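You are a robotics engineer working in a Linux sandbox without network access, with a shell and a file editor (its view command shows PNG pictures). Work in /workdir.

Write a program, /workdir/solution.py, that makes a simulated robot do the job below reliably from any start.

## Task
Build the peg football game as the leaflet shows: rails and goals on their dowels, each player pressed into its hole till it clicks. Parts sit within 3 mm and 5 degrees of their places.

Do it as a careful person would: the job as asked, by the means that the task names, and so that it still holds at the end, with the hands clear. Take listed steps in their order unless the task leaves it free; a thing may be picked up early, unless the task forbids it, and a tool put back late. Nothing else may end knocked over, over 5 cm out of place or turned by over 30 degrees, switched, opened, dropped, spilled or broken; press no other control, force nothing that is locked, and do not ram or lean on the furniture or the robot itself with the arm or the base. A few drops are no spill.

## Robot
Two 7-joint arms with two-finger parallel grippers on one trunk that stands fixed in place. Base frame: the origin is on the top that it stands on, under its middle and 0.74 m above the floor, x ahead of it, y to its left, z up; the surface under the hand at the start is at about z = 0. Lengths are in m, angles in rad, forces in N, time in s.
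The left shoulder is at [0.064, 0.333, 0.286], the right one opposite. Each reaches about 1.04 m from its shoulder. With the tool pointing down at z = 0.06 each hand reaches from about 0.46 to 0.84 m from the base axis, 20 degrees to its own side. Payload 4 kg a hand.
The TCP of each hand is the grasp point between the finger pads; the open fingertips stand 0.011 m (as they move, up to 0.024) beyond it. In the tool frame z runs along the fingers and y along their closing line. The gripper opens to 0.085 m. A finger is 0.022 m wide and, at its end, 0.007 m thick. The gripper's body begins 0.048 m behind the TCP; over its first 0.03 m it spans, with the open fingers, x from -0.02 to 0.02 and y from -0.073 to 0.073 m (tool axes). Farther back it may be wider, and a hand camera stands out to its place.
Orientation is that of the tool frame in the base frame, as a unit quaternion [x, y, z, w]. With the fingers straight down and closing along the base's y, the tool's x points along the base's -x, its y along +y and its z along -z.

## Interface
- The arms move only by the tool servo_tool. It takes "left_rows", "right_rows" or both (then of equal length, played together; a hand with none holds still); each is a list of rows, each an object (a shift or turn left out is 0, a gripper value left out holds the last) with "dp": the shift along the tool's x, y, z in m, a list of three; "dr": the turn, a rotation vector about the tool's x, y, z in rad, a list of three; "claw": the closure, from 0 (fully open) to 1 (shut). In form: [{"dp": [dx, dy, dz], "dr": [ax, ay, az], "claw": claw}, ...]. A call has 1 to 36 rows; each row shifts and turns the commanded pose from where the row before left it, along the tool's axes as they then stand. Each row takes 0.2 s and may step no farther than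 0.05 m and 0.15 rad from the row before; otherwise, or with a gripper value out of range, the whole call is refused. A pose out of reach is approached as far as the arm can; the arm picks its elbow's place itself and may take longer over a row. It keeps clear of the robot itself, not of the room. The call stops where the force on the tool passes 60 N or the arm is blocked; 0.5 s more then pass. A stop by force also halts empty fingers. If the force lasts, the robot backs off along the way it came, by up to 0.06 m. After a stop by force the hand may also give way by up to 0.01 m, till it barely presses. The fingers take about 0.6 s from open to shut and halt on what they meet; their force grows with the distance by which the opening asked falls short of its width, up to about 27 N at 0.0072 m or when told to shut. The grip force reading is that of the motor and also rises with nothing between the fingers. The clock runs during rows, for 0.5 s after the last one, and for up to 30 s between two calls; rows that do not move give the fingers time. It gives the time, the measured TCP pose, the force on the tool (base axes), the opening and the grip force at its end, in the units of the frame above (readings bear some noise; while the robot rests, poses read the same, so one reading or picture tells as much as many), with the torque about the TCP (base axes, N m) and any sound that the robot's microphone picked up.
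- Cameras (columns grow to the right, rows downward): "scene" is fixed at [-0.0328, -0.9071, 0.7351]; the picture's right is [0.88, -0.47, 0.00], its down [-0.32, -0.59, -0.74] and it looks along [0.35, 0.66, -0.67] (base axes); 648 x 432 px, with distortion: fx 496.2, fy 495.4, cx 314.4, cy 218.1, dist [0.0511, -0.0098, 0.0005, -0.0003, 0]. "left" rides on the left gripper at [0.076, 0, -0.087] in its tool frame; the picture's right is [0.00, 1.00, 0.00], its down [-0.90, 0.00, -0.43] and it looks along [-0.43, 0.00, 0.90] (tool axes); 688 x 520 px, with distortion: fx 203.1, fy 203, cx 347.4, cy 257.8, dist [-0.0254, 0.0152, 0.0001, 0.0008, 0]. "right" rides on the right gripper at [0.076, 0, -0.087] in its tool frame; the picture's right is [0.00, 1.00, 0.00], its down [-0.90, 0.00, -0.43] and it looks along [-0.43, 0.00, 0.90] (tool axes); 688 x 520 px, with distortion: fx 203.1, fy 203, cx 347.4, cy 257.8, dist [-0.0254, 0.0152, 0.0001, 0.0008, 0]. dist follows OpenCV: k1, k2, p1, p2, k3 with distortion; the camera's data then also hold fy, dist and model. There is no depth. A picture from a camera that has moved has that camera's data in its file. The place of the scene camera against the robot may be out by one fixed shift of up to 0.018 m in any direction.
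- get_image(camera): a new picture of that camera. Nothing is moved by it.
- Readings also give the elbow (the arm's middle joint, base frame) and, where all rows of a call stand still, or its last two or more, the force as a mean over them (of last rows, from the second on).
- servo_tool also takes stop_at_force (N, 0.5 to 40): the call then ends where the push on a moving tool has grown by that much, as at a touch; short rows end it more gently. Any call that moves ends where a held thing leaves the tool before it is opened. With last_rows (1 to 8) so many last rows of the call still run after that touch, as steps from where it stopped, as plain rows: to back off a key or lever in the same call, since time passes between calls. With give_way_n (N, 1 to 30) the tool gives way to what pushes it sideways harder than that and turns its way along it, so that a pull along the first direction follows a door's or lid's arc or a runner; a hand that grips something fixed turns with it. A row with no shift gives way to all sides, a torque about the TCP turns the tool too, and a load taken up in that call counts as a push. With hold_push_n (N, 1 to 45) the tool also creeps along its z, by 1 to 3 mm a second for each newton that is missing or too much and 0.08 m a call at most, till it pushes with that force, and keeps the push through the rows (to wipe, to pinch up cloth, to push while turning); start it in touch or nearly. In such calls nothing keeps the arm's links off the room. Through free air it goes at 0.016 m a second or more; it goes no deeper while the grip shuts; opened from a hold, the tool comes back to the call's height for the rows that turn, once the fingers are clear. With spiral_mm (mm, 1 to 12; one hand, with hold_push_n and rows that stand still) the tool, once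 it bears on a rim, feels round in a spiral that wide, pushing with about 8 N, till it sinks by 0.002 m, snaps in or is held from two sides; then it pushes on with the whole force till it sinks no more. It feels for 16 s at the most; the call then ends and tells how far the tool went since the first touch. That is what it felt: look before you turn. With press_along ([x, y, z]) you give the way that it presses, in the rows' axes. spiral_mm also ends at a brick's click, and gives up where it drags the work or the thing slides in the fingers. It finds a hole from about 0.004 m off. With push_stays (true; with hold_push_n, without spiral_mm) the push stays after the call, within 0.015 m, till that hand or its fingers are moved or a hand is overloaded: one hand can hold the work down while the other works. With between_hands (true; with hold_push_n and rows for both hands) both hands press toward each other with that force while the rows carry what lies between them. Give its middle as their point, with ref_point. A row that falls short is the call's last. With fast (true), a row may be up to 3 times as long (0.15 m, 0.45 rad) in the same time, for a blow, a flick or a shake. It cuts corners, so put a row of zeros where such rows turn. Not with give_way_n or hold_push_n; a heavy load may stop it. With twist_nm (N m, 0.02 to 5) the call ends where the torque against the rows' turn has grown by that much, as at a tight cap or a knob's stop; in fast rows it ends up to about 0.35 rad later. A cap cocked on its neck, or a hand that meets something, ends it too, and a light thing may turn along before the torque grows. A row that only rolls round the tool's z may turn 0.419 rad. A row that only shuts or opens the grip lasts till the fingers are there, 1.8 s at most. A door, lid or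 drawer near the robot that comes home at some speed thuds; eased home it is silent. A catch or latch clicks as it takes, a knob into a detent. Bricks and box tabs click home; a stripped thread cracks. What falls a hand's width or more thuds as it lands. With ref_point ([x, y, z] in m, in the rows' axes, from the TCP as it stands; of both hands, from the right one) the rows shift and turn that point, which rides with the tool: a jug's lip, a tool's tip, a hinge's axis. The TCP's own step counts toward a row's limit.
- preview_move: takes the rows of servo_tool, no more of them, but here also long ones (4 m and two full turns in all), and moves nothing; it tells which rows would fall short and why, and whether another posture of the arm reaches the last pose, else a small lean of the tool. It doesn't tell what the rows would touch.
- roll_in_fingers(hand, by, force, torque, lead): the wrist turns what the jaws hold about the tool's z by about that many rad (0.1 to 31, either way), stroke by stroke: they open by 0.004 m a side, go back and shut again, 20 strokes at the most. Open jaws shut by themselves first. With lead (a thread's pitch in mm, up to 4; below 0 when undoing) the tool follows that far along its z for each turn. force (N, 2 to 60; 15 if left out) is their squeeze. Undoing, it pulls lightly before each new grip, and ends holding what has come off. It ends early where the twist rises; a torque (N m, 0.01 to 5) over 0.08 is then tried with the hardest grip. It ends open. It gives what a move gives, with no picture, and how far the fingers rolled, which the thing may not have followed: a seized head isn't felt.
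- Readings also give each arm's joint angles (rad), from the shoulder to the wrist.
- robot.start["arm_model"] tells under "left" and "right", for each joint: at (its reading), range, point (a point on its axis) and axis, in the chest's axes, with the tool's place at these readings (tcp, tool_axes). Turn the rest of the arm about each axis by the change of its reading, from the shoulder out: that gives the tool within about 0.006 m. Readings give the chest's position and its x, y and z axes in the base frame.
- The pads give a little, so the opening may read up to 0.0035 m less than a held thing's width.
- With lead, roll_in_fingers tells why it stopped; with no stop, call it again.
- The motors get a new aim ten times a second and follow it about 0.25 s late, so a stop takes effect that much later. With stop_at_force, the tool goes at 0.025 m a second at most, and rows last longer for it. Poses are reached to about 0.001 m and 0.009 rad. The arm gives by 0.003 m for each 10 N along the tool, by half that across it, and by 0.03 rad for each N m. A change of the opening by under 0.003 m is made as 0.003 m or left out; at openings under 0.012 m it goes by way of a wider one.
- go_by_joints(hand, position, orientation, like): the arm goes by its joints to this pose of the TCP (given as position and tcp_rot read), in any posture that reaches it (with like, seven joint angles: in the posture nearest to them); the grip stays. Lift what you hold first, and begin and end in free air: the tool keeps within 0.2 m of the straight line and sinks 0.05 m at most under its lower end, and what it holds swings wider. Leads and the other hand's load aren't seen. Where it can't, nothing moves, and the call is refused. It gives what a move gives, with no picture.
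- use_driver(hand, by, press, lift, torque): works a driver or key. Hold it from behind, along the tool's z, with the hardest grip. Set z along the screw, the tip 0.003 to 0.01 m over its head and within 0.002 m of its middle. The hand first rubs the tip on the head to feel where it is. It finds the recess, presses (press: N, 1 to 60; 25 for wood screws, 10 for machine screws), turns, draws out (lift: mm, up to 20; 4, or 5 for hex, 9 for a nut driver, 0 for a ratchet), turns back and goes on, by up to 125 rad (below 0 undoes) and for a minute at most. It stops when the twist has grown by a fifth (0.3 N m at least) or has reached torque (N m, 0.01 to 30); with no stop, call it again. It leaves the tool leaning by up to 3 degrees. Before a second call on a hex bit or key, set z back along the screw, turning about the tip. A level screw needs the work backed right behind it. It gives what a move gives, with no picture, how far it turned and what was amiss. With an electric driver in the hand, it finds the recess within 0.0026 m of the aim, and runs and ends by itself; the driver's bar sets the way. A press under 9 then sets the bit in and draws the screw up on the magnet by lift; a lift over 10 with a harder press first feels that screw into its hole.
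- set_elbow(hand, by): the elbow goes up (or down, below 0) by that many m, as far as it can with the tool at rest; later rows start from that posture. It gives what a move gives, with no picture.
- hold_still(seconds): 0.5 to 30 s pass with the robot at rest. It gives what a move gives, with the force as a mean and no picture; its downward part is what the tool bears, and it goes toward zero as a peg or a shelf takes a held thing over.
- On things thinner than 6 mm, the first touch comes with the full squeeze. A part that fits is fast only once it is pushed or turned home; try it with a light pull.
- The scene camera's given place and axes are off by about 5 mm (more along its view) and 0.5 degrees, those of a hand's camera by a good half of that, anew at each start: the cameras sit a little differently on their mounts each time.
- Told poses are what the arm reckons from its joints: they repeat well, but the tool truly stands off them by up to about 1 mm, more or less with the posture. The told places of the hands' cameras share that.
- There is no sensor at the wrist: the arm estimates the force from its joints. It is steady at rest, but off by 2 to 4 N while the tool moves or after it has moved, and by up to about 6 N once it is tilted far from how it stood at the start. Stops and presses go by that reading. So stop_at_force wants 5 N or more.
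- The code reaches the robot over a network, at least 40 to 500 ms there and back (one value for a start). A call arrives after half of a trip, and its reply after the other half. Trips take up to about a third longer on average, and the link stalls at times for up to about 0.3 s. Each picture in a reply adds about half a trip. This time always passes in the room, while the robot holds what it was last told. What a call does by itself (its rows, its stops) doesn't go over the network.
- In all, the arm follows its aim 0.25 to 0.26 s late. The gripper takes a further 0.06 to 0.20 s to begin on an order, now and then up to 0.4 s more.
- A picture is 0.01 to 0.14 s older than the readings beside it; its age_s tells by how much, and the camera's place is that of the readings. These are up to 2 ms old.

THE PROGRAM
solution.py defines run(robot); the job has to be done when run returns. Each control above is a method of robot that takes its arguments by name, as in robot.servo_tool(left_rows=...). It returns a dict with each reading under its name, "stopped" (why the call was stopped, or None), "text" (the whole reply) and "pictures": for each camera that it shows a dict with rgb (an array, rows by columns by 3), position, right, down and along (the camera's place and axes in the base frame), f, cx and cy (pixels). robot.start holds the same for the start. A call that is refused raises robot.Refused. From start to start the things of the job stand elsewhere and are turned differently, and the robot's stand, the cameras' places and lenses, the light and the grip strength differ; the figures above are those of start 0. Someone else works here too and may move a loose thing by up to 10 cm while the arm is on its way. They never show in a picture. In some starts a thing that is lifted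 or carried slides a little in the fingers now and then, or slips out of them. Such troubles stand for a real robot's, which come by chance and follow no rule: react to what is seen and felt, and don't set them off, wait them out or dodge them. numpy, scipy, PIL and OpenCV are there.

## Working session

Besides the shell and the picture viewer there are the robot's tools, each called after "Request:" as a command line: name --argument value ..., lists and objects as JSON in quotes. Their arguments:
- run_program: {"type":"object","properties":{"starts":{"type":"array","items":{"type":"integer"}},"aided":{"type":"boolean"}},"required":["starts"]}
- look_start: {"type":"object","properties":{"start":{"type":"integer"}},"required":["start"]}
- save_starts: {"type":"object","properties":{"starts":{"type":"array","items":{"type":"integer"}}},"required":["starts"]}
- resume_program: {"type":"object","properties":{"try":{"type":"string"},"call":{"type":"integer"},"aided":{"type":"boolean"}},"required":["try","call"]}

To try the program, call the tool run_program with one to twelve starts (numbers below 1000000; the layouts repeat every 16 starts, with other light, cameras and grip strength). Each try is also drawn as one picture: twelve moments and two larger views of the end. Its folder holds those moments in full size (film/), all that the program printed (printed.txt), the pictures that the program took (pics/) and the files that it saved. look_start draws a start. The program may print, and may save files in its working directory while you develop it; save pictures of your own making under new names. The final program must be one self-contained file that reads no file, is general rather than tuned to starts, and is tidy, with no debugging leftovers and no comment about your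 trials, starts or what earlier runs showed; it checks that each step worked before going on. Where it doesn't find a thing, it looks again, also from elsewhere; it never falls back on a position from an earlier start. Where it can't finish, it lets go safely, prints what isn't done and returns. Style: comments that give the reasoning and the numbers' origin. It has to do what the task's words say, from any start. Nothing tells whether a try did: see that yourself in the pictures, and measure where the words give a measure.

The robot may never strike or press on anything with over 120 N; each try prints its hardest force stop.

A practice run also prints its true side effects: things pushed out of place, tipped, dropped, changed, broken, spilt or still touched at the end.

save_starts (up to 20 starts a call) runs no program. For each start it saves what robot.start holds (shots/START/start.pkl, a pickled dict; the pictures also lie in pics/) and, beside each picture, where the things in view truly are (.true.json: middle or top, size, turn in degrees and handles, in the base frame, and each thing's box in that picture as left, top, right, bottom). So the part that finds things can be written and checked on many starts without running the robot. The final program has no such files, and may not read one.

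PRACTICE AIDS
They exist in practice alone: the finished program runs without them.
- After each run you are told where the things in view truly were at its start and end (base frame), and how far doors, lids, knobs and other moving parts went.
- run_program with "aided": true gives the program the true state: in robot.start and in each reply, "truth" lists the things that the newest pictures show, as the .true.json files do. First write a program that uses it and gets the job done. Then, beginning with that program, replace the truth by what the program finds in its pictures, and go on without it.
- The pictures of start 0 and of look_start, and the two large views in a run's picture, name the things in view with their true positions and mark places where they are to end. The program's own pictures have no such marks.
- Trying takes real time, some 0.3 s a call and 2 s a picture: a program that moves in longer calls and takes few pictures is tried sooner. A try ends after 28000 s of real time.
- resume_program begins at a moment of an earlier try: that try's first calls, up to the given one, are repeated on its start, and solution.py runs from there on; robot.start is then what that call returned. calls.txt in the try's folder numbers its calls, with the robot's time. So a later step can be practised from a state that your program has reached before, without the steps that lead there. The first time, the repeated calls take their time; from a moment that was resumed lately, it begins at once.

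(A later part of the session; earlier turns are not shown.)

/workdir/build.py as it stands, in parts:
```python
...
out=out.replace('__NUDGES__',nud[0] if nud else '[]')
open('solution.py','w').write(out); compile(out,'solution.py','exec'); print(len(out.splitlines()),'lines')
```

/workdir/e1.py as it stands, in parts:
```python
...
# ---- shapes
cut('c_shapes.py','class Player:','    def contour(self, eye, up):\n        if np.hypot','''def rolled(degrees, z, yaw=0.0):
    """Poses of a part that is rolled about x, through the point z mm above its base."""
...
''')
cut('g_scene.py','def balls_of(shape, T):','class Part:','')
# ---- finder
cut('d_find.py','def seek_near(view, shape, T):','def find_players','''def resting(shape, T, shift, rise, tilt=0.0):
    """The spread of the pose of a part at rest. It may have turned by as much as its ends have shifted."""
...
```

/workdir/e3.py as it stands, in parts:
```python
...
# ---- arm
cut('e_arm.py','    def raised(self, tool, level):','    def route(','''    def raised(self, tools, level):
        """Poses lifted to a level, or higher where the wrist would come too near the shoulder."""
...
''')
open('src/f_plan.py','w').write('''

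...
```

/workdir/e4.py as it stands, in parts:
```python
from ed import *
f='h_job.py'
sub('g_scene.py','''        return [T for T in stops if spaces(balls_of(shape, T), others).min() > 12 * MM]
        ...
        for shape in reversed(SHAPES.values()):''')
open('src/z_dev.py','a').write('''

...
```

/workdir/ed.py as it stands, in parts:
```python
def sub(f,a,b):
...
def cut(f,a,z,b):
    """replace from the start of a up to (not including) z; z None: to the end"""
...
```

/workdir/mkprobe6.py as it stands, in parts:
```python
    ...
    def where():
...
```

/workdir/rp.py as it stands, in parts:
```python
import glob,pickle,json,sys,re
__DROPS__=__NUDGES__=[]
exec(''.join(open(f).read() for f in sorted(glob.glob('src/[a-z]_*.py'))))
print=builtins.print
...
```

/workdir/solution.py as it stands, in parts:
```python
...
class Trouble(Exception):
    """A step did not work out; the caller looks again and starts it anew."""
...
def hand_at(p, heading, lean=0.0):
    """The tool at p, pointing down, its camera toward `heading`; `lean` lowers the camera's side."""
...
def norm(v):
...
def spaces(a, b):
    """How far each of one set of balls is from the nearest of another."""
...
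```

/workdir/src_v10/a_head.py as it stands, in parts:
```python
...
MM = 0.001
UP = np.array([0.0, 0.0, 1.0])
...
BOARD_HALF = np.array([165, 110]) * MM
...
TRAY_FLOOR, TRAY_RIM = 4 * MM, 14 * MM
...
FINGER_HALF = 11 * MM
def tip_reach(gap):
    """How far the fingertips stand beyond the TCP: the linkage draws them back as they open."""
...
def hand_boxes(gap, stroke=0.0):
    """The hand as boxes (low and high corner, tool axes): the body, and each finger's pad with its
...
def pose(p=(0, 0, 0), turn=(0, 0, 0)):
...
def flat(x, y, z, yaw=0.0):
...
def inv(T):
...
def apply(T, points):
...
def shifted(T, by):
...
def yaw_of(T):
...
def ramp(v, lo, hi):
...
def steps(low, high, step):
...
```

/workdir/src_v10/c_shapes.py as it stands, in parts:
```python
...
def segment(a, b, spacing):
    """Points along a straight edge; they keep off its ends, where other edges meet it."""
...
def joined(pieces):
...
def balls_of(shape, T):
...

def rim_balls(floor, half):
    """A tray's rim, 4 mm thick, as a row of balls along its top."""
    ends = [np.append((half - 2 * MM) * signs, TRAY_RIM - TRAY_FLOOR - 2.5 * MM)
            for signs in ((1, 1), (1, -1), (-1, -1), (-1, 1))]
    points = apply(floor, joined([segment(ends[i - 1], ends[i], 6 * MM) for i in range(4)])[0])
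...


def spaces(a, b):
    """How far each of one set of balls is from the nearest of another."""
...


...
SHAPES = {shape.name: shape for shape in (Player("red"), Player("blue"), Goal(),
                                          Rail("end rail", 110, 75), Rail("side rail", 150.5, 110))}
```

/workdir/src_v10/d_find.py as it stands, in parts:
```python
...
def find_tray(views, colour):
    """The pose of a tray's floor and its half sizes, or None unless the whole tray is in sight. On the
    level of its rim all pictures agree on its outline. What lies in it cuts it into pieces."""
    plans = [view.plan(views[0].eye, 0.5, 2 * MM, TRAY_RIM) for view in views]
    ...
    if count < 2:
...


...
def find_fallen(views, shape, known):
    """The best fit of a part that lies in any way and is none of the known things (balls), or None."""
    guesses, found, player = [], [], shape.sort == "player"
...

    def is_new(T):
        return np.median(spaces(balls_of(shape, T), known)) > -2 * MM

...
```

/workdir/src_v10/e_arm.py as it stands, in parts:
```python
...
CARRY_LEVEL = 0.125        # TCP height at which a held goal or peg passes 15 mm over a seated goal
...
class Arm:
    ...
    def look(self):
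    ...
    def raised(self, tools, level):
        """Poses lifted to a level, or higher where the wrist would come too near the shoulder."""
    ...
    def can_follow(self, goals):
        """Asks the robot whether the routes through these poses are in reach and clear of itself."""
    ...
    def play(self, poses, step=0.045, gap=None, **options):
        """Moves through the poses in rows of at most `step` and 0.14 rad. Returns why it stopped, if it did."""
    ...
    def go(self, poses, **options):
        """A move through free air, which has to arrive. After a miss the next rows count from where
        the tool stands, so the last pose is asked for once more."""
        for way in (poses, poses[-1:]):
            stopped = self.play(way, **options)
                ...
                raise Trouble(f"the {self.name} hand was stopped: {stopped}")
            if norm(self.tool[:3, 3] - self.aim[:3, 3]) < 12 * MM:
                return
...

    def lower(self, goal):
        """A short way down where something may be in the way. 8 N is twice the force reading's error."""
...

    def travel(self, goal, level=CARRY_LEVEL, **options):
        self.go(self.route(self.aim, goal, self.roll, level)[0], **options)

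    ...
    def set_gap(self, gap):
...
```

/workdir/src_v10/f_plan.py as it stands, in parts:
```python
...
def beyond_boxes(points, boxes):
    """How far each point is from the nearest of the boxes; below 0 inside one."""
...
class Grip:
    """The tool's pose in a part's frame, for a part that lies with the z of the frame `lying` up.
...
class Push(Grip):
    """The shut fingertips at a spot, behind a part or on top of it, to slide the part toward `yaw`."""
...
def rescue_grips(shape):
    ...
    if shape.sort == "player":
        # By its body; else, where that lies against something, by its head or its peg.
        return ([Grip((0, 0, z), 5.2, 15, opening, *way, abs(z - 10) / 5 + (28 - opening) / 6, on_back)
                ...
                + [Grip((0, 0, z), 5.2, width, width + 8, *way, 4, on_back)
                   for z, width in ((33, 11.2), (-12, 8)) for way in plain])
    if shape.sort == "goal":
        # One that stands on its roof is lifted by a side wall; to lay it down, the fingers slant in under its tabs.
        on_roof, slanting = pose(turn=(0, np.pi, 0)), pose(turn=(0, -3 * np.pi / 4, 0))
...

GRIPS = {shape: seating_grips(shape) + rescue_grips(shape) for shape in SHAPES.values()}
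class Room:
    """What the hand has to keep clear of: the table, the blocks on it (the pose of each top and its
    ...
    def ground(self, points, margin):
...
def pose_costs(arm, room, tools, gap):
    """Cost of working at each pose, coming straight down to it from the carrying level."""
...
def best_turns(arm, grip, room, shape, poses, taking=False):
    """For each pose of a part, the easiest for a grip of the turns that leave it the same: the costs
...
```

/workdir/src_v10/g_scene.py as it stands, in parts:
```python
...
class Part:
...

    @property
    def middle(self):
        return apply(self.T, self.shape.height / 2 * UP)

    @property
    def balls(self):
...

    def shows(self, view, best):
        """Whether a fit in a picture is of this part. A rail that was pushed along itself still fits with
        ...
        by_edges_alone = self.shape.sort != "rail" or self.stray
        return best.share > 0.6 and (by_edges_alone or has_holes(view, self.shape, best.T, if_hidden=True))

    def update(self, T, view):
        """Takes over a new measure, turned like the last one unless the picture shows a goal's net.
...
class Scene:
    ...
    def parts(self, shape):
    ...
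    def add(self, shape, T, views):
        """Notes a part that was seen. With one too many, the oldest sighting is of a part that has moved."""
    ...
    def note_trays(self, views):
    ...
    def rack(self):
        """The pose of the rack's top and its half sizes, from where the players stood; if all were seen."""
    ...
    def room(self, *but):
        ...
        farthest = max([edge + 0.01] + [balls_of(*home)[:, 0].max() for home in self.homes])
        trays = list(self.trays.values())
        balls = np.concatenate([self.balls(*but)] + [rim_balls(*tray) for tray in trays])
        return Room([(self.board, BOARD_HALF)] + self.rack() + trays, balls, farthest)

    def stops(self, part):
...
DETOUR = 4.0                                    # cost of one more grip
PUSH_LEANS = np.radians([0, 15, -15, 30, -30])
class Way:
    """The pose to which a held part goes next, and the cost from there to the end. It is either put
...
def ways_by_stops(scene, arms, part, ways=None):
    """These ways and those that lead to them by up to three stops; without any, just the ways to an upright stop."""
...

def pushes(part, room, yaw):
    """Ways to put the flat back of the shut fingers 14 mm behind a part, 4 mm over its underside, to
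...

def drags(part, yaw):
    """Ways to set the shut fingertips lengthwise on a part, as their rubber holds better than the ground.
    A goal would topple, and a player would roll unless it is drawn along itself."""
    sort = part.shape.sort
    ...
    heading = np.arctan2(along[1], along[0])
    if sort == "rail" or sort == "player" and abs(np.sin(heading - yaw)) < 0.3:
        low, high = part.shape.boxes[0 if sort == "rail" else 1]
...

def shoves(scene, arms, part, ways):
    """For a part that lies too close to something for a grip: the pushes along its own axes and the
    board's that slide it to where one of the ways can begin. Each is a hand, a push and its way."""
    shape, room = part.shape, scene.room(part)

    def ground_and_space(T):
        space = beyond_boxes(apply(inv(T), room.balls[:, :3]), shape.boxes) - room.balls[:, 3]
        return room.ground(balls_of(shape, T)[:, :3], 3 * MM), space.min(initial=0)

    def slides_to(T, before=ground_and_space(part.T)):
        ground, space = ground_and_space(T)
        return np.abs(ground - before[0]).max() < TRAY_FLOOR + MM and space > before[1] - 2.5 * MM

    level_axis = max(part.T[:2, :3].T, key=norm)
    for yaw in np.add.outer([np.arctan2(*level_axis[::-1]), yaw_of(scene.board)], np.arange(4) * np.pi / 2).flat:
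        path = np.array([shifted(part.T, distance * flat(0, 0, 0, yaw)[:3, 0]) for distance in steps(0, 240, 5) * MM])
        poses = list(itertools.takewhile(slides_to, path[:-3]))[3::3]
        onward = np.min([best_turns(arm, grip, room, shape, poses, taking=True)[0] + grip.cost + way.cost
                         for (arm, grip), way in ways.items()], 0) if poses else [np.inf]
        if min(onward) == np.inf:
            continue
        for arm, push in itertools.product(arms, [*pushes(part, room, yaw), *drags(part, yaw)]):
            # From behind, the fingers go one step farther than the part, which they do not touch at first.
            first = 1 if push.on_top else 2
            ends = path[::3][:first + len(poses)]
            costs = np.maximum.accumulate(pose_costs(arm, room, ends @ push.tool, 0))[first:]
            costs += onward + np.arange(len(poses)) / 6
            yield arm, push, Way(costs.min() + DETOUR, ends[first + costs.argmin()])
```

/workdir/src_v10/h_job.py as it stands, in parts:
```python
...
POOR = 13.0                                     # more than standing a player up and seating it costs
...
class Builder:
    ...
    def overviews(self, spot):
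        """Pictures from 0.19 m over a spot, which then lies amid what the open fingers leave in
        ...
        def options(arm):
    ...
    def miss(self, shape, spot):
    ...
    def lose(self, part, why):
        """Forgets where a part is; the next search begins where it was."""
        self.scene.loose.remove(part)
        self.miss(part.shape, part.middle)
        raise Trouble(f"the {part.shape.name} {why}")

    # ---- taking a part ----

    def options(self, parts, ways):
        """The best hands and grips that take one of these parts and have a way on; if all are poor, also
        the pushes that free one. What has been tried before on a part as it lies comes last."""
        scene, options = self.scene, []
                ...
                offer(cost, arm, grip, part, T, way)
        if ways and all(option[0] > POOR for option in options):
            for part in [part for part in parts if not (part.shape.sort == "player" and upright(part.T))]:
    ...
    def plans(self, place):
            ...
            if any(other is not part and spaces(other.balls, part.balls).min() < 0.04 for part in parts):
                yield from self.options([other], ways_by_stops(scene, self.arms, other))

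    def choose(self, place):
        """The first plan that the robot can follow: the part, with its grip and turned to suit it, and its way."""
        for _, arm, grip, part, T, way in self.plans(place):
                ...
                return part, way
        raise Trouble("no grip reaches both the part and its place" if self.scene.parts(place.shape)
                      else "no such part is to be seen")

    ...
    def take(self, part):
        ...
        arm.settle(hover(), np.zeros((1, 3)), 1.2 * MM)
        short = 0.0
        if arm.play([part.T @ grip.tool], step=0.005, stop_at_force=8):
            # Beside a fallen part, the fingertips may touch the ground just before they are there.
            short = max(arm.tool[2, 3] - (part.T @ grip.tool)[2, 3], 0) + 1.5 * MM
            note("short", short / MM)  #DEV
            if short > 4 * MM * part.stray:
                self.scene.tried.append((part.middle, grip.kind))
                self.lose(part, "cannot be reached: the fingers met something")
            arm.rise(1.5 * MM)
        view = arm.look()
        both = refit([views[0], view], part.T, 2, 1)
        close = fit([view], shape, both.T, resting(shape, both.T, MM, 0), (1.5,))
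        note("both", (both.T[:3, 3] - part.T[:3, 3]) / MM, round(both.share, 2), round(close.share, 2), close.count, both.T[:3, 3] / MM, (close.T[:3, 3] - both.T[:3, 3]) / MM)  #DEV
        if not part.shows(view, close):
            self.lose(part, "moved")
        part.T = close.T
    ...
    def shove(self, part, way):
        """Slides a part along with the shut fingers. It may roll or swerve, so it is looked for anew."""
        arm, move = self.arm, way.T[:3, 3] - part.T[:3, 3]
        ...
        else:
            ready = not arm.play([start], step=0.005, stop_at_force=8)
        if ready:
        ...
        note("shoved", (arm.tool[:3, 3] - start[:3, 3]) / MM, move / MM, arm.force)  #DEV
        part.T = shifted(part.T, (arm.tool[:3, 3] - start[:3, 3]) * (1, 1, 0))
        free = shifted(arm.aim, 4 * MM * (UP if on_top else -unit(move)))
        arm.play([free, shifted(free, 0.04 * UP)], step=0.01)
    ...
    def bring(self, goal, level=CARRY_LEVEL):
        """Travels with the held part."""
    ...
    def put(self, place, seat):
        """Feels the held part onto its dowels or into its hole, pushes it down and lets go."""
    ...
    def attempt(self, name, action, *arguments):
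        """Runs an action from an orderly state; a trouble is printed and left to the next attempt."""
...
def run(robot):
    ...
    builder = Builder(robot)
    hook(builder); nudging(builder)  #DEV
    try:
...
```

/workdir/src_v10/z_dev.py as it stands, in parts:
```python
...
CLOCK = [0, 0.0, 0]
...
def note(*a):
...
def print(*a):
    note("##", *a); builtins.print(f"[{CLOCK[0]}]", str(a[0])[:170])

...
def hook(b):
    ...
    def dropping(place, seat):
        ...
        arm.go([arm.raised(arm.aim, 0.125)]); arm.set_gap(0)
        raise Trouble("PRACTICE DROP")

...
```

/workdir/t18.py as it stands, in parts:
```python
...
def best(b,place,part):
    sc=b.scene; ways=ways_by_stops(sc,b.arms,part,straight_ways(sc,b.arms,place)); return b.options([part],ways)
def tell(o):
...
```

```bash
cd /workdir && python3 build.py final >/dev/null; cat > e60.py <<'E'
from ed import *
cut('c_shapes.py','def rim_balls','def spaces','''def edge_balls(top, half):
    """The upper edge of a block, or of a tray's rim (4 mm thick), as a row of balls."""
    ends = [np.append((half - 2 * MM) * signs, -2.5 * MM) for signs in ((1, 1), (1, -1), (-1, -1), (-1, 1))]
    points = apply(top, joined([segment(ends[i - 1], ends[i], 6 * MM) for i in range(4)])[0])
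    return np.column_stack([points, np.full(len(points), 2.5 * MM)])


''')
sub('g_scene.py','''        trays = list(self.trays.values())
        balls = np.concatenate([self.balls(*but)] + [rim_balls(*tray) for tray in trays])
        return Room([(self.board, BOARD_HALF)] + self.rack() + trays, balls, farthest)
''','''        blocks, trays = [(self.board, BOARD_HALF)] + self.rack(), list(self.trays.values())
        edges = [(shifted(floor, (TRAY_RIM - TRAY_FLOOR) * UP), half) for floor, half in trays]
        # The fingers pass a block's edge only on the way to a part that lies lower.
        edges += [(top, half) for top, half in blocks
                  if any(part.middle[2] < top[2, 3] for part in self.loose if part.stray and part in but)]
        return Room(blocks + trays, np.concatenate([self.balls(*but)] + [edge_balls(*top) for top in edges]), farthest)
''')
cut('g_scene.py','def pushes','def drags','''def pushes(part, yaw):
    """Ways to put the flat back of the shut fingers 14 mm behind a part, to push it toward `yaw`; best on its
    middle line and 4 mm over its underside. Beside a wall they have to keep off that, and a narrow gap
    takes only a corner of leaning fingers. They would pass over a part of which they cover under 3 mm."""
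    frame, pads = flat(*part.middle[:2], 0, yaw), hand_boxes(0)[1:3] * (1, 100, 1)
    (x, y, z), radius = apply(inv(frame), part.balls[:, :3]).T, part.balls[:, 3]
    for aside, rise in itertools.product(steps(-12, 12, 3) * MM, steps(0, 6, 3) * MM):
        rear = np.where(np.abs(y - aside) < FINGER_HALF + radius + 3 * MM, x - radius, np.inf)
        underside = (z - radius)[rear < rear.min() + 6 * MM].min()
        spot = frame @ pose((rear.min() - 21 * MM, aside, min(underside, part.underside + MM) + 4 * MM + rise))
        for heading, lean in itertools.product((-np.pi / 2, np.pi / 2), PUSH_LEANS):
            push = Push(part, spot @ flat(0, 0, 0, heading), lean, yaw, (abs(aside) + rise) / (4 * MM), on_top=False)
            cover = (radius - beyond_boxes(apply(inv(push.tool), part.shape.balls[:, :3]), pads)).max()
            if cover > 3 * MM:
                push.cost += 4 * ramp(cover, 8 * MM, 3 * MM)
                yield push


''')
sub('g_scene.py','''    def shows(self, view, best):''','''    @property
    def underside(self):
        return underside_of(self.shape, self.T)

    def shows(self, view, best):''')
sub('c_shapes.py','''def edge_balls''','''def underside_of(shape, T):
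    return (balls_of(shape, T) @ (0, 0, 1, -1)).min()


def edge_balls''')
sub('g_scene.py','''    """Ways to set the shut fingertips lengthwise on a part, as their rubber holds better than the ground.
    A goal would topple, and a player would roll unless it is drawn along itself."""''','''    """Ways to set the shut fingertips lengthwise on a part; they hold it better than a tray does, but not
    than the table. A goal would topple, and a player would roll unless it is drawn along itself."""''')
sub('g_scene.py','''    if sort == "rail" or sort == "player" and abs(np.sin(heading - yaw)) < 0.3:''','''    if part.underside > TRAY_FLOOR / 2 and (sort == "rail" or sort == "player" and abs(np.sin(heading - yaw)) < 0.3):''')
sub('g_scene.py','pushes(part, room, yaw), *drags','pushes(part, yaw), *drags')
sub('f_plan.py','''        # By its body; else, where that lies against something, by its head or its peg.''','''        # By its body; else, where that lies against something, by its head, by its peg or from end to end.''')
sub('f_plan.py','''for z, width in ((33, 11.2), (-12, 8)) for way in plain])''','''for z, width in ((33, 11.2), (-12, 8)) for way in plain]
                + [Grip((0, y, 11.5), depth, 42.9, 52, heading + np.pi / 2, lean, 6 - depth + abs(y) / 3, on_back)
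                   for y in steps(-6, 6, 3) for depth in (5.2,) for heading, lean in plain])''')
E
python3 e60.py; (timeout 570 python3 t18.py 0 24 > o1.txt &  timeout 570 python3 t18.py 40 64 > o2.txt; wait); cat o1.txt o2.txt
```

```text
#0 L0 k10 [ 145. -443.] z8 h358: [13 r PUSH [  -4. -120.] t30 (6, False)] 13s
#1 L1 k5 [ 229. -366.] z8 h358: [27 l PUSH [-60.   7.] t15 (4, False)] 13s
#2 L2 k10 [ 437. -302.] z8 h179: [15 l GRIP 16/28] 19s
#3 L3 k9 [ 399. -530.] z12 h270: [16 r PUSH [ 1. 90.] t0 (2, False)] 16s
#4 L4 k8 [ 425. -444.] z12 h173: [16 r GRIP 11.5/52] 14s
#5 L5 k8 [ 263. -357.] z8 h18: [13 r GRIP 10/28] 6s
#6 L6 k5 [ 140. -378.] z8 h8: [15 l GRIP 10/28] 16s
#7 L7 k11 [ 426. -238.] z7 h179: [12 l GRIP 10/28] 6s
#8 L8 k8 [ 184. -275.] z8 h283: [26 l PUSH [-21. 239.] t15 (2, False)] 14s
#9 L9 k5 [ 278. -308.] z8 h310: [9 l GRIP 10/28] 6s
#10 L10 k9 [282. -97.] z7 h177: [22 r PUSH [-165.    6.] t0 (4, False)] 21s
#11 L11 k1 [252. -89.] z7 h4: [14 r GRIP 11.5/52] 26s
#12 L12 k7 [ 261. -381.] z8 h48: [18 r PUSH [-149.  -13.] t30 (4, False)] 11s
#13 L13 k10 [ 148. -367.] z8 h360: [11 l GRIP 10/28] 6s
#14 L14 k1 [ 178. -285.] z7 h197: [15 l PUSH [  2. -90.] t15 (6, False)] 15s
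#15 L15 k11 [ 138. -296.] z7 h1: [9 l GRIP 10/28] 6s
#16 L0 k6 [ 187. -276.] z8 h354: [12 l GRIP 10/28] 6s
#17 L1 k8 [ 160. -385.] z8 h123: [15 r GRIP 10/28] 13s
#18 L2 k10 [ 396. -367.] z8 h180: [18 r GRIP 11.5/52] 17s
#19 L3 k7 [ 140. -319.] z8 h353: [9 l GRIP 10/28] 6s
#20 L4 k10 [ 296. -392.] z7 h182: [17 r GRIP 11.5/52] 17s
#21 L5 k3 [ 342. -562.] z12 h75: NONE 10s
#22 L6 k9 [ 310. -387.] z8 h182: [33 l PUSH [90.  2.] t30 (0, False)] 12s
#23 L7 k0 [ 137. -530.] z8 h225: [12 r GRIP 10/28] 6s
#40 L8 k6 [ 294. -398.] z8 h178: [20 l GRIP 11.5/52] 14s
#41 L9 k7 [ 327. -349.] z8 h301: [9 l GRIP 10/28] 6s
#42 L10 k1 [141. -86.] z8 h42: [15 r PUSH [-60.   2.] t15 (4, False)] 17s
#43 L11 k6 [226. -97.] z8 h184: [16 r PUSH [-90.  -2.] t0 (4, False)] 23s
#44 L12 k8 [ 237. -646.] z7 h108: [7 r GRIP 10/28] 6s
#45 L13 k11 [ 290. -389.] z7 h178: [20 l GRIP 11.5/52] 14s
#46 L14 k6 [ 289. -396.] z8 h180: [17 l GRIP 11.5/52] 18s
#47 L15 k1 [ 359. -397.] z8 h183: [18 r GRIP 11.5/52] 15s
#48 L0 k1 [ 244. -655.] z8 h89: [7 r GRIP 10/28] 6s
#49 L1 k0 [ 173. -287.] z8 h184: [15 l GRIP 4/28] 16s
#50 L2 k9 [ 349. -450.] z12 h135: [24 r PUSH [-1. 30.] t0 (2, False)] 12s
#51 L3 k4 [ 357. -460.] z12 h190: [23 r DRAG [44.  8.] t0 (0, True)] 10s
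#52 L4 k11 [ 315. -377.] z8 h341: [22 r PUSH [-195.  -10.] t30 (4, False)] 12s
#53 L5 k9 [ 304. -297.] z8 h14: [13 r GRIP 11.5/52] 17s
#54 L6 k3 [ 211. -376.] z8 h352: [35 l PUSH [-30.   4.] t15 (4, False)] 11s
#55 L7 k11 [ 430. -237.] z8 h177: [12 l GRIP 10/28] 6s
#56 L8 k4 [ 133. -300.] z8 h97: [13 l GRIP 11.5/52] 15s
#57 L9 k0 [ 297. -396.] z8 h174: [25 l PUSH [-89.  13.] t15 (4, False)] 14s
#58 L10 k6 [230. -80.] z7 h359: [16 l GRIP 11.5/52] 25s
#59 L11 k9 [ 358. -210.] z12 h260: [19 r PUSH [-2. 90.] t0 (2, False)] 16s
#60 L12 k2 [ 270. -679.] z8 h198: [7 r GRIP 10/28] 6s
#61 L13 k5 [ 386. -410.] z12 h359: [22 r DRAG [15. -1.] t0 (0, True)] 13s
#62 L14 k5 [ 256. -366.] z8 h7: [24 r PUSH [-90.  -2.] t30 (4, False)] 12s
#63 L15 k5 [ 304. -382.] z8 h356: [27 l PUSH [149.  18.] t15 (0, False)] 12s
```

```bash
cd /workdir && cat > e61.py <<'E'
from ed import *
cut('g_scene.py','def pushes','def drags','''def pushes(part, yaw):
    """Ways to put the flat back of the shut fingers 14 mm behind a part, to push it toward `yaw`; best on its
    middle line and 4 mm over its underside. Beside a wall they have to keep off that, and a narrow gap
    takes only a corner of leaning fingers. A lying player is low enough for them to slant along the way."""
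    frame, swept = flat(*part.middle[:2], 0, yaw), hand_boxes(0)[1:3] * (1, 100, 1)
    (x, y, z), radius = apply(inv(frame), part.balls[:, :3]).T, part.balls[:, 3]
    slants = np.radians([0, 20, -20] if part.shape.sort == "player" else [0])
    stances = [pose(7 * MM * abs(slant) * UP, (0, slant, 0)) @ flat(0, 0, 0, heading)
               for slant in slants for heading in (-np.pi / 2, np.pi / 2)]
    for aside, rise in itertools.product(steps(-12, 12, 3) * MM, steps(0, 6, 3) * MM):
        rear = np.where(np.abs(y - aside) < FINGER_HALF + radius + 3 * MM, x - radius, np.inf)
        spot = frame @ pose((rear.min() - 21 * MM, aside, (z - radius)[rear < rear.min() + 0.012].min() + 4 * MM + rise))
        for stance, lean in itertools.product(stances, PUSH_LEANS):
            push = Push(part, spot @ stance, lean, yaw, (abs(aside) + rise) / (4 * MM), on_top=False)
            # Fingers that cover little of the part may pass over it or by it.
            cover = (radius - beyond_boxes(apply(inv(push.tool), part.shape.balls[:, :3]), swept)).max()
            if cover > 3 * MM:
                push.cost += 4 * ramp(cover, 8 * MM, 3 * MM)
                yield push


''')
cut('g_scene.py','def shoves',None,'''def shoves(scene, arms, part, ways):
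    """For a part that lies too close to something for a grip: the pushes along its own axes and the board's
    that slide it to where one of the ways can begin, or without any, just aside. Each is a hand, a push and its way."""
    shape, room = part.shape, scene.room(part)

    def ground_and_space(T):
        space = beyond_boxes(apply(inv(T), room.balls[:, :3]), shape.boxes) - room.balls[:, 3]
        return room.ground(balls_of(shape, T)[:, :3], 3 * MM), space.min(initial=0)

    def slides_to(T, before=ground_and_space(part.T)):
        ground, space = ground_and_space(T)
        return np.abs(ground - before[0]).max() < TRAY_FLOOR + MM and space > before[1] - 2.5 * MM

    level_axis = max(part.T[:2, :3].T, key=norm)
    for yaw in np.add.outer([np.arctan2(*level_axis[::-1]), yaw_of(scene.board)], np.arange(4) * np.pi / 2).flat:
        path = np.array([shifted(part.T, distance * flat(0, 0, 0, yaw)[:3, 0]) for distance in steps(0, 240, 5) * MM])
        poses = list(itertools.takewhile(slides_to, path[:-3]))[3::3]
        onward = np.arange(len(poses)) / 6
        if ways and poses:
            onward += np.min([best_turns(arm, grip, room, shape, poses, taking=True)[0] + grip.cost + way.cost
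                              for (arm, grip), way in ways.items()], 0)
        if onward.min(initial=np.inf) == np.inf:
            continue
        moves, ends = [*pushes(part, yaw), *drags(part, yaw)], path[::3][:onward.argmin() + 3]
        tools = np.array([push.tool for push in moves])
        for arm in arms:
            costs = np.zeros((len(moves), len(ends)))
            for i, end in enumerate(ends):
                open_ = costs[:, i] < np.inf
                costs[open_, i:] = np.maximum(costs[open_, i], pose_costs(arm, room, end @ tools[open_], 0))[:, None]
            for push, row in zip(moves, costs):
                # From behind, the fingers go one step farther than the part, which they do not touch at first.
                first = 1 if push.on_top else 2
                totals = row[first:][:len(ends) - 2] + onward[:len(ends) - 2]
                yield arm, push, Way(totals.min() + DETOUR, ends[first + totals.argmin()])
''')
sub('f_plan.py','''                + [Grip((0, y, 11.5), depth, 42.9, 52, heading + np.pi / 2, lean, 6 - depth + abs(y) / 3, on_back)
                   for y in steps(-6, 6, 3) for depth in (5.2,) for heading, lean in plain])''','''                + [Grip((0, y, 11.5), 5.2, 42.9, 52, heading + np.pi / 2, lean, 2 + abs(y) / 3, on_back)
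                   for y in steps(-6, 6, 3) for heading, lean in plain if y * lean * np.cos(heading) <= 0])''')
sub('h_job.py','''        """The best hands and grips that take one of these parts and have a way on; if all are poor, also
        the pushes that free one. What has been tried before on a part as it lies comes last."""''','''        """The best hands and grips that take one of these parts and have a way on; if all are poor, also the pushes
        that free one, or that move it `anyhow`. What has been tried before on a part as it lies comes last."""''')
sub('h_job.py','def options(self, parts, ways):','def options(self, parts, ways, anyhow=False):')
sub('h_job.py','if ways and all(option[0] > POOR','if anyhow or ways and all(option[0] > POOR')
sub('h_job.py','''ways_by_stops(scene, self.arms, other))
''','''ways_by_stops(scene, self.arms, other))
        # Any push is better than giving up, as the part may roll or turn to where it can be gripped.
        yield from self.options(strays, {}, anyhow=True)
''')
E
python3 e61.py; sed -i 's/return b.options(\[part\],ways)$/return b.options([part],ways) or b.options([part],{},True)/' t18.py
python3 - <<'E'
from rp import *
s=SHAPES['red player']
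for g in GRIPS[s]:
    if abs(g.width-0.0429)<1e-4:
        p=apply(inv(g.tool),(0,0,0.0115)); print(g.kind[0][1],round(np.degrees(np.arccos(-g.tool[:3,2]@g.up))),'edge margin',round((FINGER_HALF-abs(p[0]))/MM,1),'tip margin',round((tip_reach(g.width)-p[2])/MM,1))
E
```

```text
-6.0 0 edge margin 5.0 tip margin 5.2
-6.0 20 edge margin 5.4 tip margin 3.6
-6.0 0 edge margin 5.0 tip margin 5.2
-6.0 20 edge margin 5.4 tip margin 3.6
-3.0 0 edge margin 8.0 tip margin 5.2
-3.0 20 edge margin 8.2 tip margin 2.6
-3.0 0 edge margin 8.0 tip margin 5.2
-3.0 20 edge margin 8.2 tip margin 2.6
0.0 0 edge margin 11.0 tip margin 5.2
0.0 20 edge margin 11.0 tip margin 1.5
0.0 20 edge margin 11.0 tip margin 1.5
0.0 0 edge margin 11.0 tip margin 5.2
0.0 20 edge margin 11.0 tip margin 1.5
0.0 20 edge margin 11.0 tip margin 1.5
3.0 0 edge margin 8.0 tip margin 5.2
3.0 20 edge margin 8.2 tip margin 2.6
3.0 0 edge margin 8.0 tip margin 5.2
3.0 20 edge margin 8.2 tip margin 2.6
6.0 0 edge margin 5.0 tip margin 5.2
6.0 20 edge margin 5.4 tip margin 3.6
6.0 0 edge margin 5.0 tip margin 5.2
6.0 20 edge margin 5.4 tip margin 3.6
```

```bash
cd /workdir && python3 - <<'E'
from ed import *
sub('f_plan.py','if y * lean * np.cos(heading) <= 0])','if not lean or y * lean * np.cos(heading) < 0])')
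sub('f_plan.py','''        # By its body; else, where that lies against something, by its head, by its peg or from end to end.''','''        # By its body; else, where that lies against something, by its head, by its peg or from end to end.
        # Leaning pads cover its ends only toward their low corner.''')
E
(timeout 575 python3 t18.py 0 24 > o1.txt &  timeout 575 python3 t18.py 40 64 > o2.txt; wait); cat o1.txt o2.txt | grep -v 'GRIP 10/28'
```

```text
#0 L0 k10 [ 145. -443.] z8 h358: [13 r PUSH [  -4. -120.] t30 (6, False)] 11s
#1 L1 k5 [ 229. -366.] z8 h358: [26 r PUSH [-60.   7.] t30 (4, False)] 10s
#2 L2 k10 [ 437. -302.] z8 h179: [15 l GRIP 16/28] 12s
#3 L3 k9 [ 399. -530.] z12 h270: [17 r PUSH [-5. 90.] t0 (2, False)] 12s
#4 L4 k8 [ 425. -444.] z12 h173: [17 r GRIP 11.5/52] 13s
#6 L6 k5 [ 140. -378.] z8 h8: [15 l PUSH [-2. 90.] t36 (2, False)] 13s
#8 L8 k8 [ 184. -275.] z8 h283: [26 l PUSH [-21. 239.] t15 (2, False)] 11s
#10 L10 k9 [282. -97.] z7 h177: [23 l PUSH [-225.    8.] t0 (4, False)] 17s
#11 L11 k1 [252. -89.] z7 h4: [14 r PUSH [-105.   -8.] t15 (4, False)] 20s
#12 L12 k7 [ 261. -381.] z8 h48: [18 r PUSH [-149.  -13.] t30 (4, False)] 10s
#14 L14 k1 [ 178. -285.] z7 h197: [15 l PUSH [  2. -90.] t15 (6, False)] 11s
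#17 L1 k8 [ 160. -385.] z8 h123: [15 r PUSH [-38. -25.] t36 (5, False)] 11s
#18 L2 k10 [ 396. -367.] z8 h180: [20 r GRIP 11.5/52] 13s
#20 L4 k10 [ 296. -392.] z7 h182: [19 r GRIP 11.5/52] 13s
#21 L5 k3 [ 342. -562.] z12 h75: [36 r PUSH [30.  2.] t36 (0, False)] 9s
#22 L6 k9 [ 310. -387.] z8 h182: [33 r PUSH [75.  3.] t36 (0, False)] 10s
#40 L8 k6 [ 294. -398.] z8 h178: [23 r PUSH [120.  10.] t20 (0, False)] 12s
#42 L10 k1 [141. -86.] z8 h42: [15 r PUSH [-60.   2.] t15 (4, False)] 12s
#43 L11 k6 [226. -97.] z8 h184: [16 r PUSH [-90.  -2.] t0 (4, False)] 17s
#45 L13 k11 [ 290. -389.] z7 h178: [27 r PUSH [-150.    5.] t30 (4, False)] 12s
#46 L14 k6 [ 289. -396.] z8 h180: [24 r PUSH [90.  2.] t20 (0, False)] 14s
#47 L15 k1 [ 359. -397.] z8 h183: [21 r GRIP 11.5/52] 12s
#49 L1 k0 [ 173. -287.] z8 h184: [15 l GRIP 4/28] 12s
#50 L2 k9 [ 349. -450.] z12 h135: [21 r PUSH [21. 21.] t25 (1, False)] 9s
#51 L3 k4 [ 357. -460.] z12 h190: [28 r PUSH [-2. 30.] t20 (2, False)] 8s
#52 L4 k11 [ 315. -377.] z8 h341: [21 r PUSH [-195.  -10.] t30 (4, False)] 10s
#53 L5 k9 [ 304. -297.] z8 h14: [15 l GRIP 11.5/52] 13s
#54 L6 k3 [ 211. -376.] z8 h352: [38 l PUSH [-45.   6.] t15 (4, False)] 8s
#56 L8 k4 [ 133. -300.] z8 h97: [16 l GRIP 11.5/52] 12s
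#57 L9 k0 [ 297. -396.] z8 h174: [31 l PUSH [-149.   16.] t30 (4, False)] 11s
#58 L10 k6 [230. -80.] z7 h359: [21 r GRIP 11.5/52] 17s
#59 L11 k9 [ 358. -210.] z12 h260: [19 r PUSH [-2. 90.] t0 (2, False)] 13s
#61 L13 k5 [ 386. -410.] z12 h359: [23 r DRAG [30. -1.] t0 (0, True)] 12s
#62 L14 k5 [ 256. -366.] z8 h7: [24 r PUSH [-90.  -2.] t30 (4, False)] 11s
#63 L15 k5 [ 304. -382.] z8 h356: [27 l PUSH [149.  18.] t15 (0, False)] 9s
```

```bash
cd /workdir && cat > e62.py <<'E'
from ed import *
sub('g_scene.py','onward = np.arange(len(poses)) / 6','onward = np.arange(len(poses)) / 3')
sub('e_arm.py','''        """A move through free air, which has to arrive. After a miss the next rows count from where
        the tool stands, so the last pose is asked for once more."""
        for way in (poses, poses[-1:]):''','''        """A move through free air, which has to arrive. After a miss of more than the arm's own error, the
        next rows count from where the tool stands, and the last pose is asked for once more."""
        for way, near in ((poses, 4 * MM), (poses[-1:], 12 * MM)):''')
sub('e_arm.py','self.aim[:3, 3]) < 12 * MM:','self.aim[:3, 3]) < near:')
sub('e_arm.py','''    def travel(self''','''    def reach_down(self, goal):
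        """The last way down to a part. Fingers that touch something come up again by 1.5 mm; returns
        by how much they are then short of the goal."""
        if not self.play([goal], step=0.005, stop_at_force=8):
            return 0.0
        short = max(self.tool[2, 3] - goal[2, 3], 0) + 1.5 * MM
        note("short", short / MM)  #DEV
        self.rise(1.5 * MM)
        return short

    def travel(self''')
cut('h_job.py','''        short = 0.0
        if arm.play([part.T @ grip.tool]''','''        view = arm.look()
        both''','''        # Beside a fallen part, the fingertips may touch the ground just before they are there.
        short = arm.reach_down(part.T @ grip.tool)
        if short > 4 * MM * part.stray:
            self.scene.tried.append((part.middle, grip.kind))
            self.lose(part, "cannot be reached: the fingers met something")
''')
sub('h_job.py','ready = not arm.play([start], step=0.005, stop_at_force=8)','ready = arm.reach_down(start) < 4 * MM')
sub('h_job.py','''        """Slides a part along with the shut fingers. It may roll or swerve, so it is looked for anew."""''','''        """Slides a part along with the shut fingers. It may roll, swerve or stay behind, so it is looked for anew."""''')
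sub('h_job.py','''        part.T = shifted(part.T, (arm.tool[:3, 3] - start[:3, 3]) * (1, 1, 0))
''','''        self.miss(part.shape, part.middle)
        part.T = shifted(part.T, (arm.tool[:3, 3] - start[:3, 3]) * (1, 1, 0))
''')
sub('g_scene.py','def shows(self, view, best):','def shows(self, view, best, least=0.6):')
sub('g_scene.py','return best.share > 0.6 and (by_edges_alone','return best.share > least and (by_edges_alone')
sub('h_job.py','''        if not part.shows(view, close):
''','''        # Seen from so low, a lying part has its near edge in its own shadow.
        if not part.shows(view, close, 0.6 if grip.seats else 0.45):
''')
sub('d_find.py','''    """The best fit of a part that lies in any way and is none of the known things (balls), or None."""''','''    """The best fit of a part that lies in any way, above the table and not in the known things (balls); or None."""''')
sub('d_find.py','''        return np.median(spaces(balls_of(shape, T), known)) > -2 * MM''','''        return underside_of(shape, T) > -10 * MM and np.median(spaces(balls_of(shape, T), known)) > -2 * MM''')
sub('h_job.py','''        raise Trouble("no grip reaches both the part and its place" if self.scene.parts(place.shape)
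                      else "no such part is to be seen")''','''        if self.scene.parts(place.shape):
            self.lose(self.scene.parts(place.shape)[-1], "is in reach of no grip that gets it to its place")
        raise Trouble("no such part is to be seen")''')
E
python3 e62.py; cat >> src/z_dev.py <<'E'


TRAPS = __TRAPS__


def trapping(b):
    if not TRAPS: return
    rng = np.random.default_rng(2 + int(abs(b.robot.start['pictures']['scene']['f']) * 1000) % 100000)
    sc = b.scene; todo = [sc.places[i] for i in TRAPS]; places = list(todo); put = b.put; trays = {}

    def dropping(place, seat):
        if place not in todo: return put(place, seat)
        todo.remove(place); arm, part = b.arm, b.load; known = dict(sc.trays); sc.trays = trays; room = sc.room(); sc.trays = known
        kind = len(todo) % 4; rack = sc.rack()[0][0][:3, 3]
        for n in range(3000):
            p = np.array([rng.uniform(0.2, 0.42), rng.uniform(rack[1], sc.board[1, 3] + (0.25 if kind == 0 else 0)), 0])
            g = room.ground(p, 4 * MM)
            if n < 2000 and kind == 0 and p[1] < sc.board[1, 3]: continue
            if g > 5 * MM or (g > MM) != (kind == 2) or norm(room.balls[:, :2] - p[:2]).min() < 9 * MM: continue
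            tool = hand_at((0, 0, 0), rng.uniform(-3.14, 3.14), rng.choice([-0.45, 0.45]))
            tool = shifted(tool, p + (0.055 if kind == 2 else 0.04) * UP - apply(tool @ part.held, 0 * UP))
            if pose_costs(arm, room, [tool], 0.03)[0] < 5 and arm.can_follow([tool]): break
        else: return put(place, seat)
        b.bring(arm.raised(tool, CARRY_LEVEL)); arm.go([tool]); arm.set_gap(0.03)
        arm.go([arm.raised(arm.aim, 0.125)]); arm.set_gap(0)
        raise Trouble("PRACTICE DROP")

    def build():
        for sort in ('player', 'rail'):
            sc.note_trays(list(b.overviews(np.mean([p.middle for p in sc.loose if p.shape.sort == sort], 0) + (0.04 * (sort == 'player'), 0, 0))))
        trays.update(sc.trays); sc.trays = {}
        for place in places:
            for _ in range(12):
                if not place.done: b.attempt(place.name, b.fill, place)
        note("STRAYS LEFT", [(p.shape.name, p.middle / MM) for p in sc.loose if p.stray], [p.done for p in places])
        for place in sc.places: place.done = True
    plans = b.plans

    def strays_only(place):
        strays = any(p.stray for p in sc.parts(place.shape))
        return (o for o in plans(place) if not (strays and o[5].place and not o[3].stray))
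    b.put, b.build, b.plans = dropping, build, strays_only
E
sed -i 's/hook(builder); nudging(builder)/hook(builder); nudging(builder); trapping(builder)/' src/h_job.py
sed -i "s/^open('solution.py'/tr=[a[6:] for a in sys.argv if a.startswith('traps=')]\nout=out.replace('__TRAPS__',tr[0] if tr else '[]')\nopen('solution.py'/" build.py; sed -i 's/__DROPS__=__NUDGES__=/__DROPS__=__NUDGES__=__TRAPS__=/' rp.py
sed -i 's/def print(\*a):\n//' src/z_dev.py; python3 - <<'E'
from ed import *
sub('z_dev.py','''note("##", *a); builtins.print(f"[{CLOCK[0]}]", str(a[0])[:170])''','''note("##", *a); TRAPS or builtins.print(f"[{CLOCK[0]}]", str(a[0])[:170])''')
E
python3 build.py 'traps=[2,3,4,5]'; cat nts.py
```

```text
2463 lines
import sys,re,glob
run=sys.argv[1]; a=int(sys.argv[2]) if len(sys.argv)>2 else 0; z=int(sys.argv[3]) if len(sys.argv)>3 else 10**9
full=len(sys.argv)>2
d=(glob.glob(f'keep/{run}')+glob.glob(f'runs/{run}'))[0]; last=None
for l in open(d+'/notes.txt'):
    m=re.match(r'\[(\d+) \d+s p(\d+)\] (.*)',l)
    if not m or not a<=int(m[1])<=z: continue
    t=m[3].replace(' mm on the board','')
    if not full and not (t.startswith(('##','fallen','DROP','forgot','offered','short','stopped')) or t.startswith('plan') and ('to place' not in t or re.search(r'tilts \[ ?[3-9]\d',t))): continue
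    if t==last: continue
    last=t; print(f'{m[1]} p{m[2]}',re.sub(r' +',' ',t)[:230])
```

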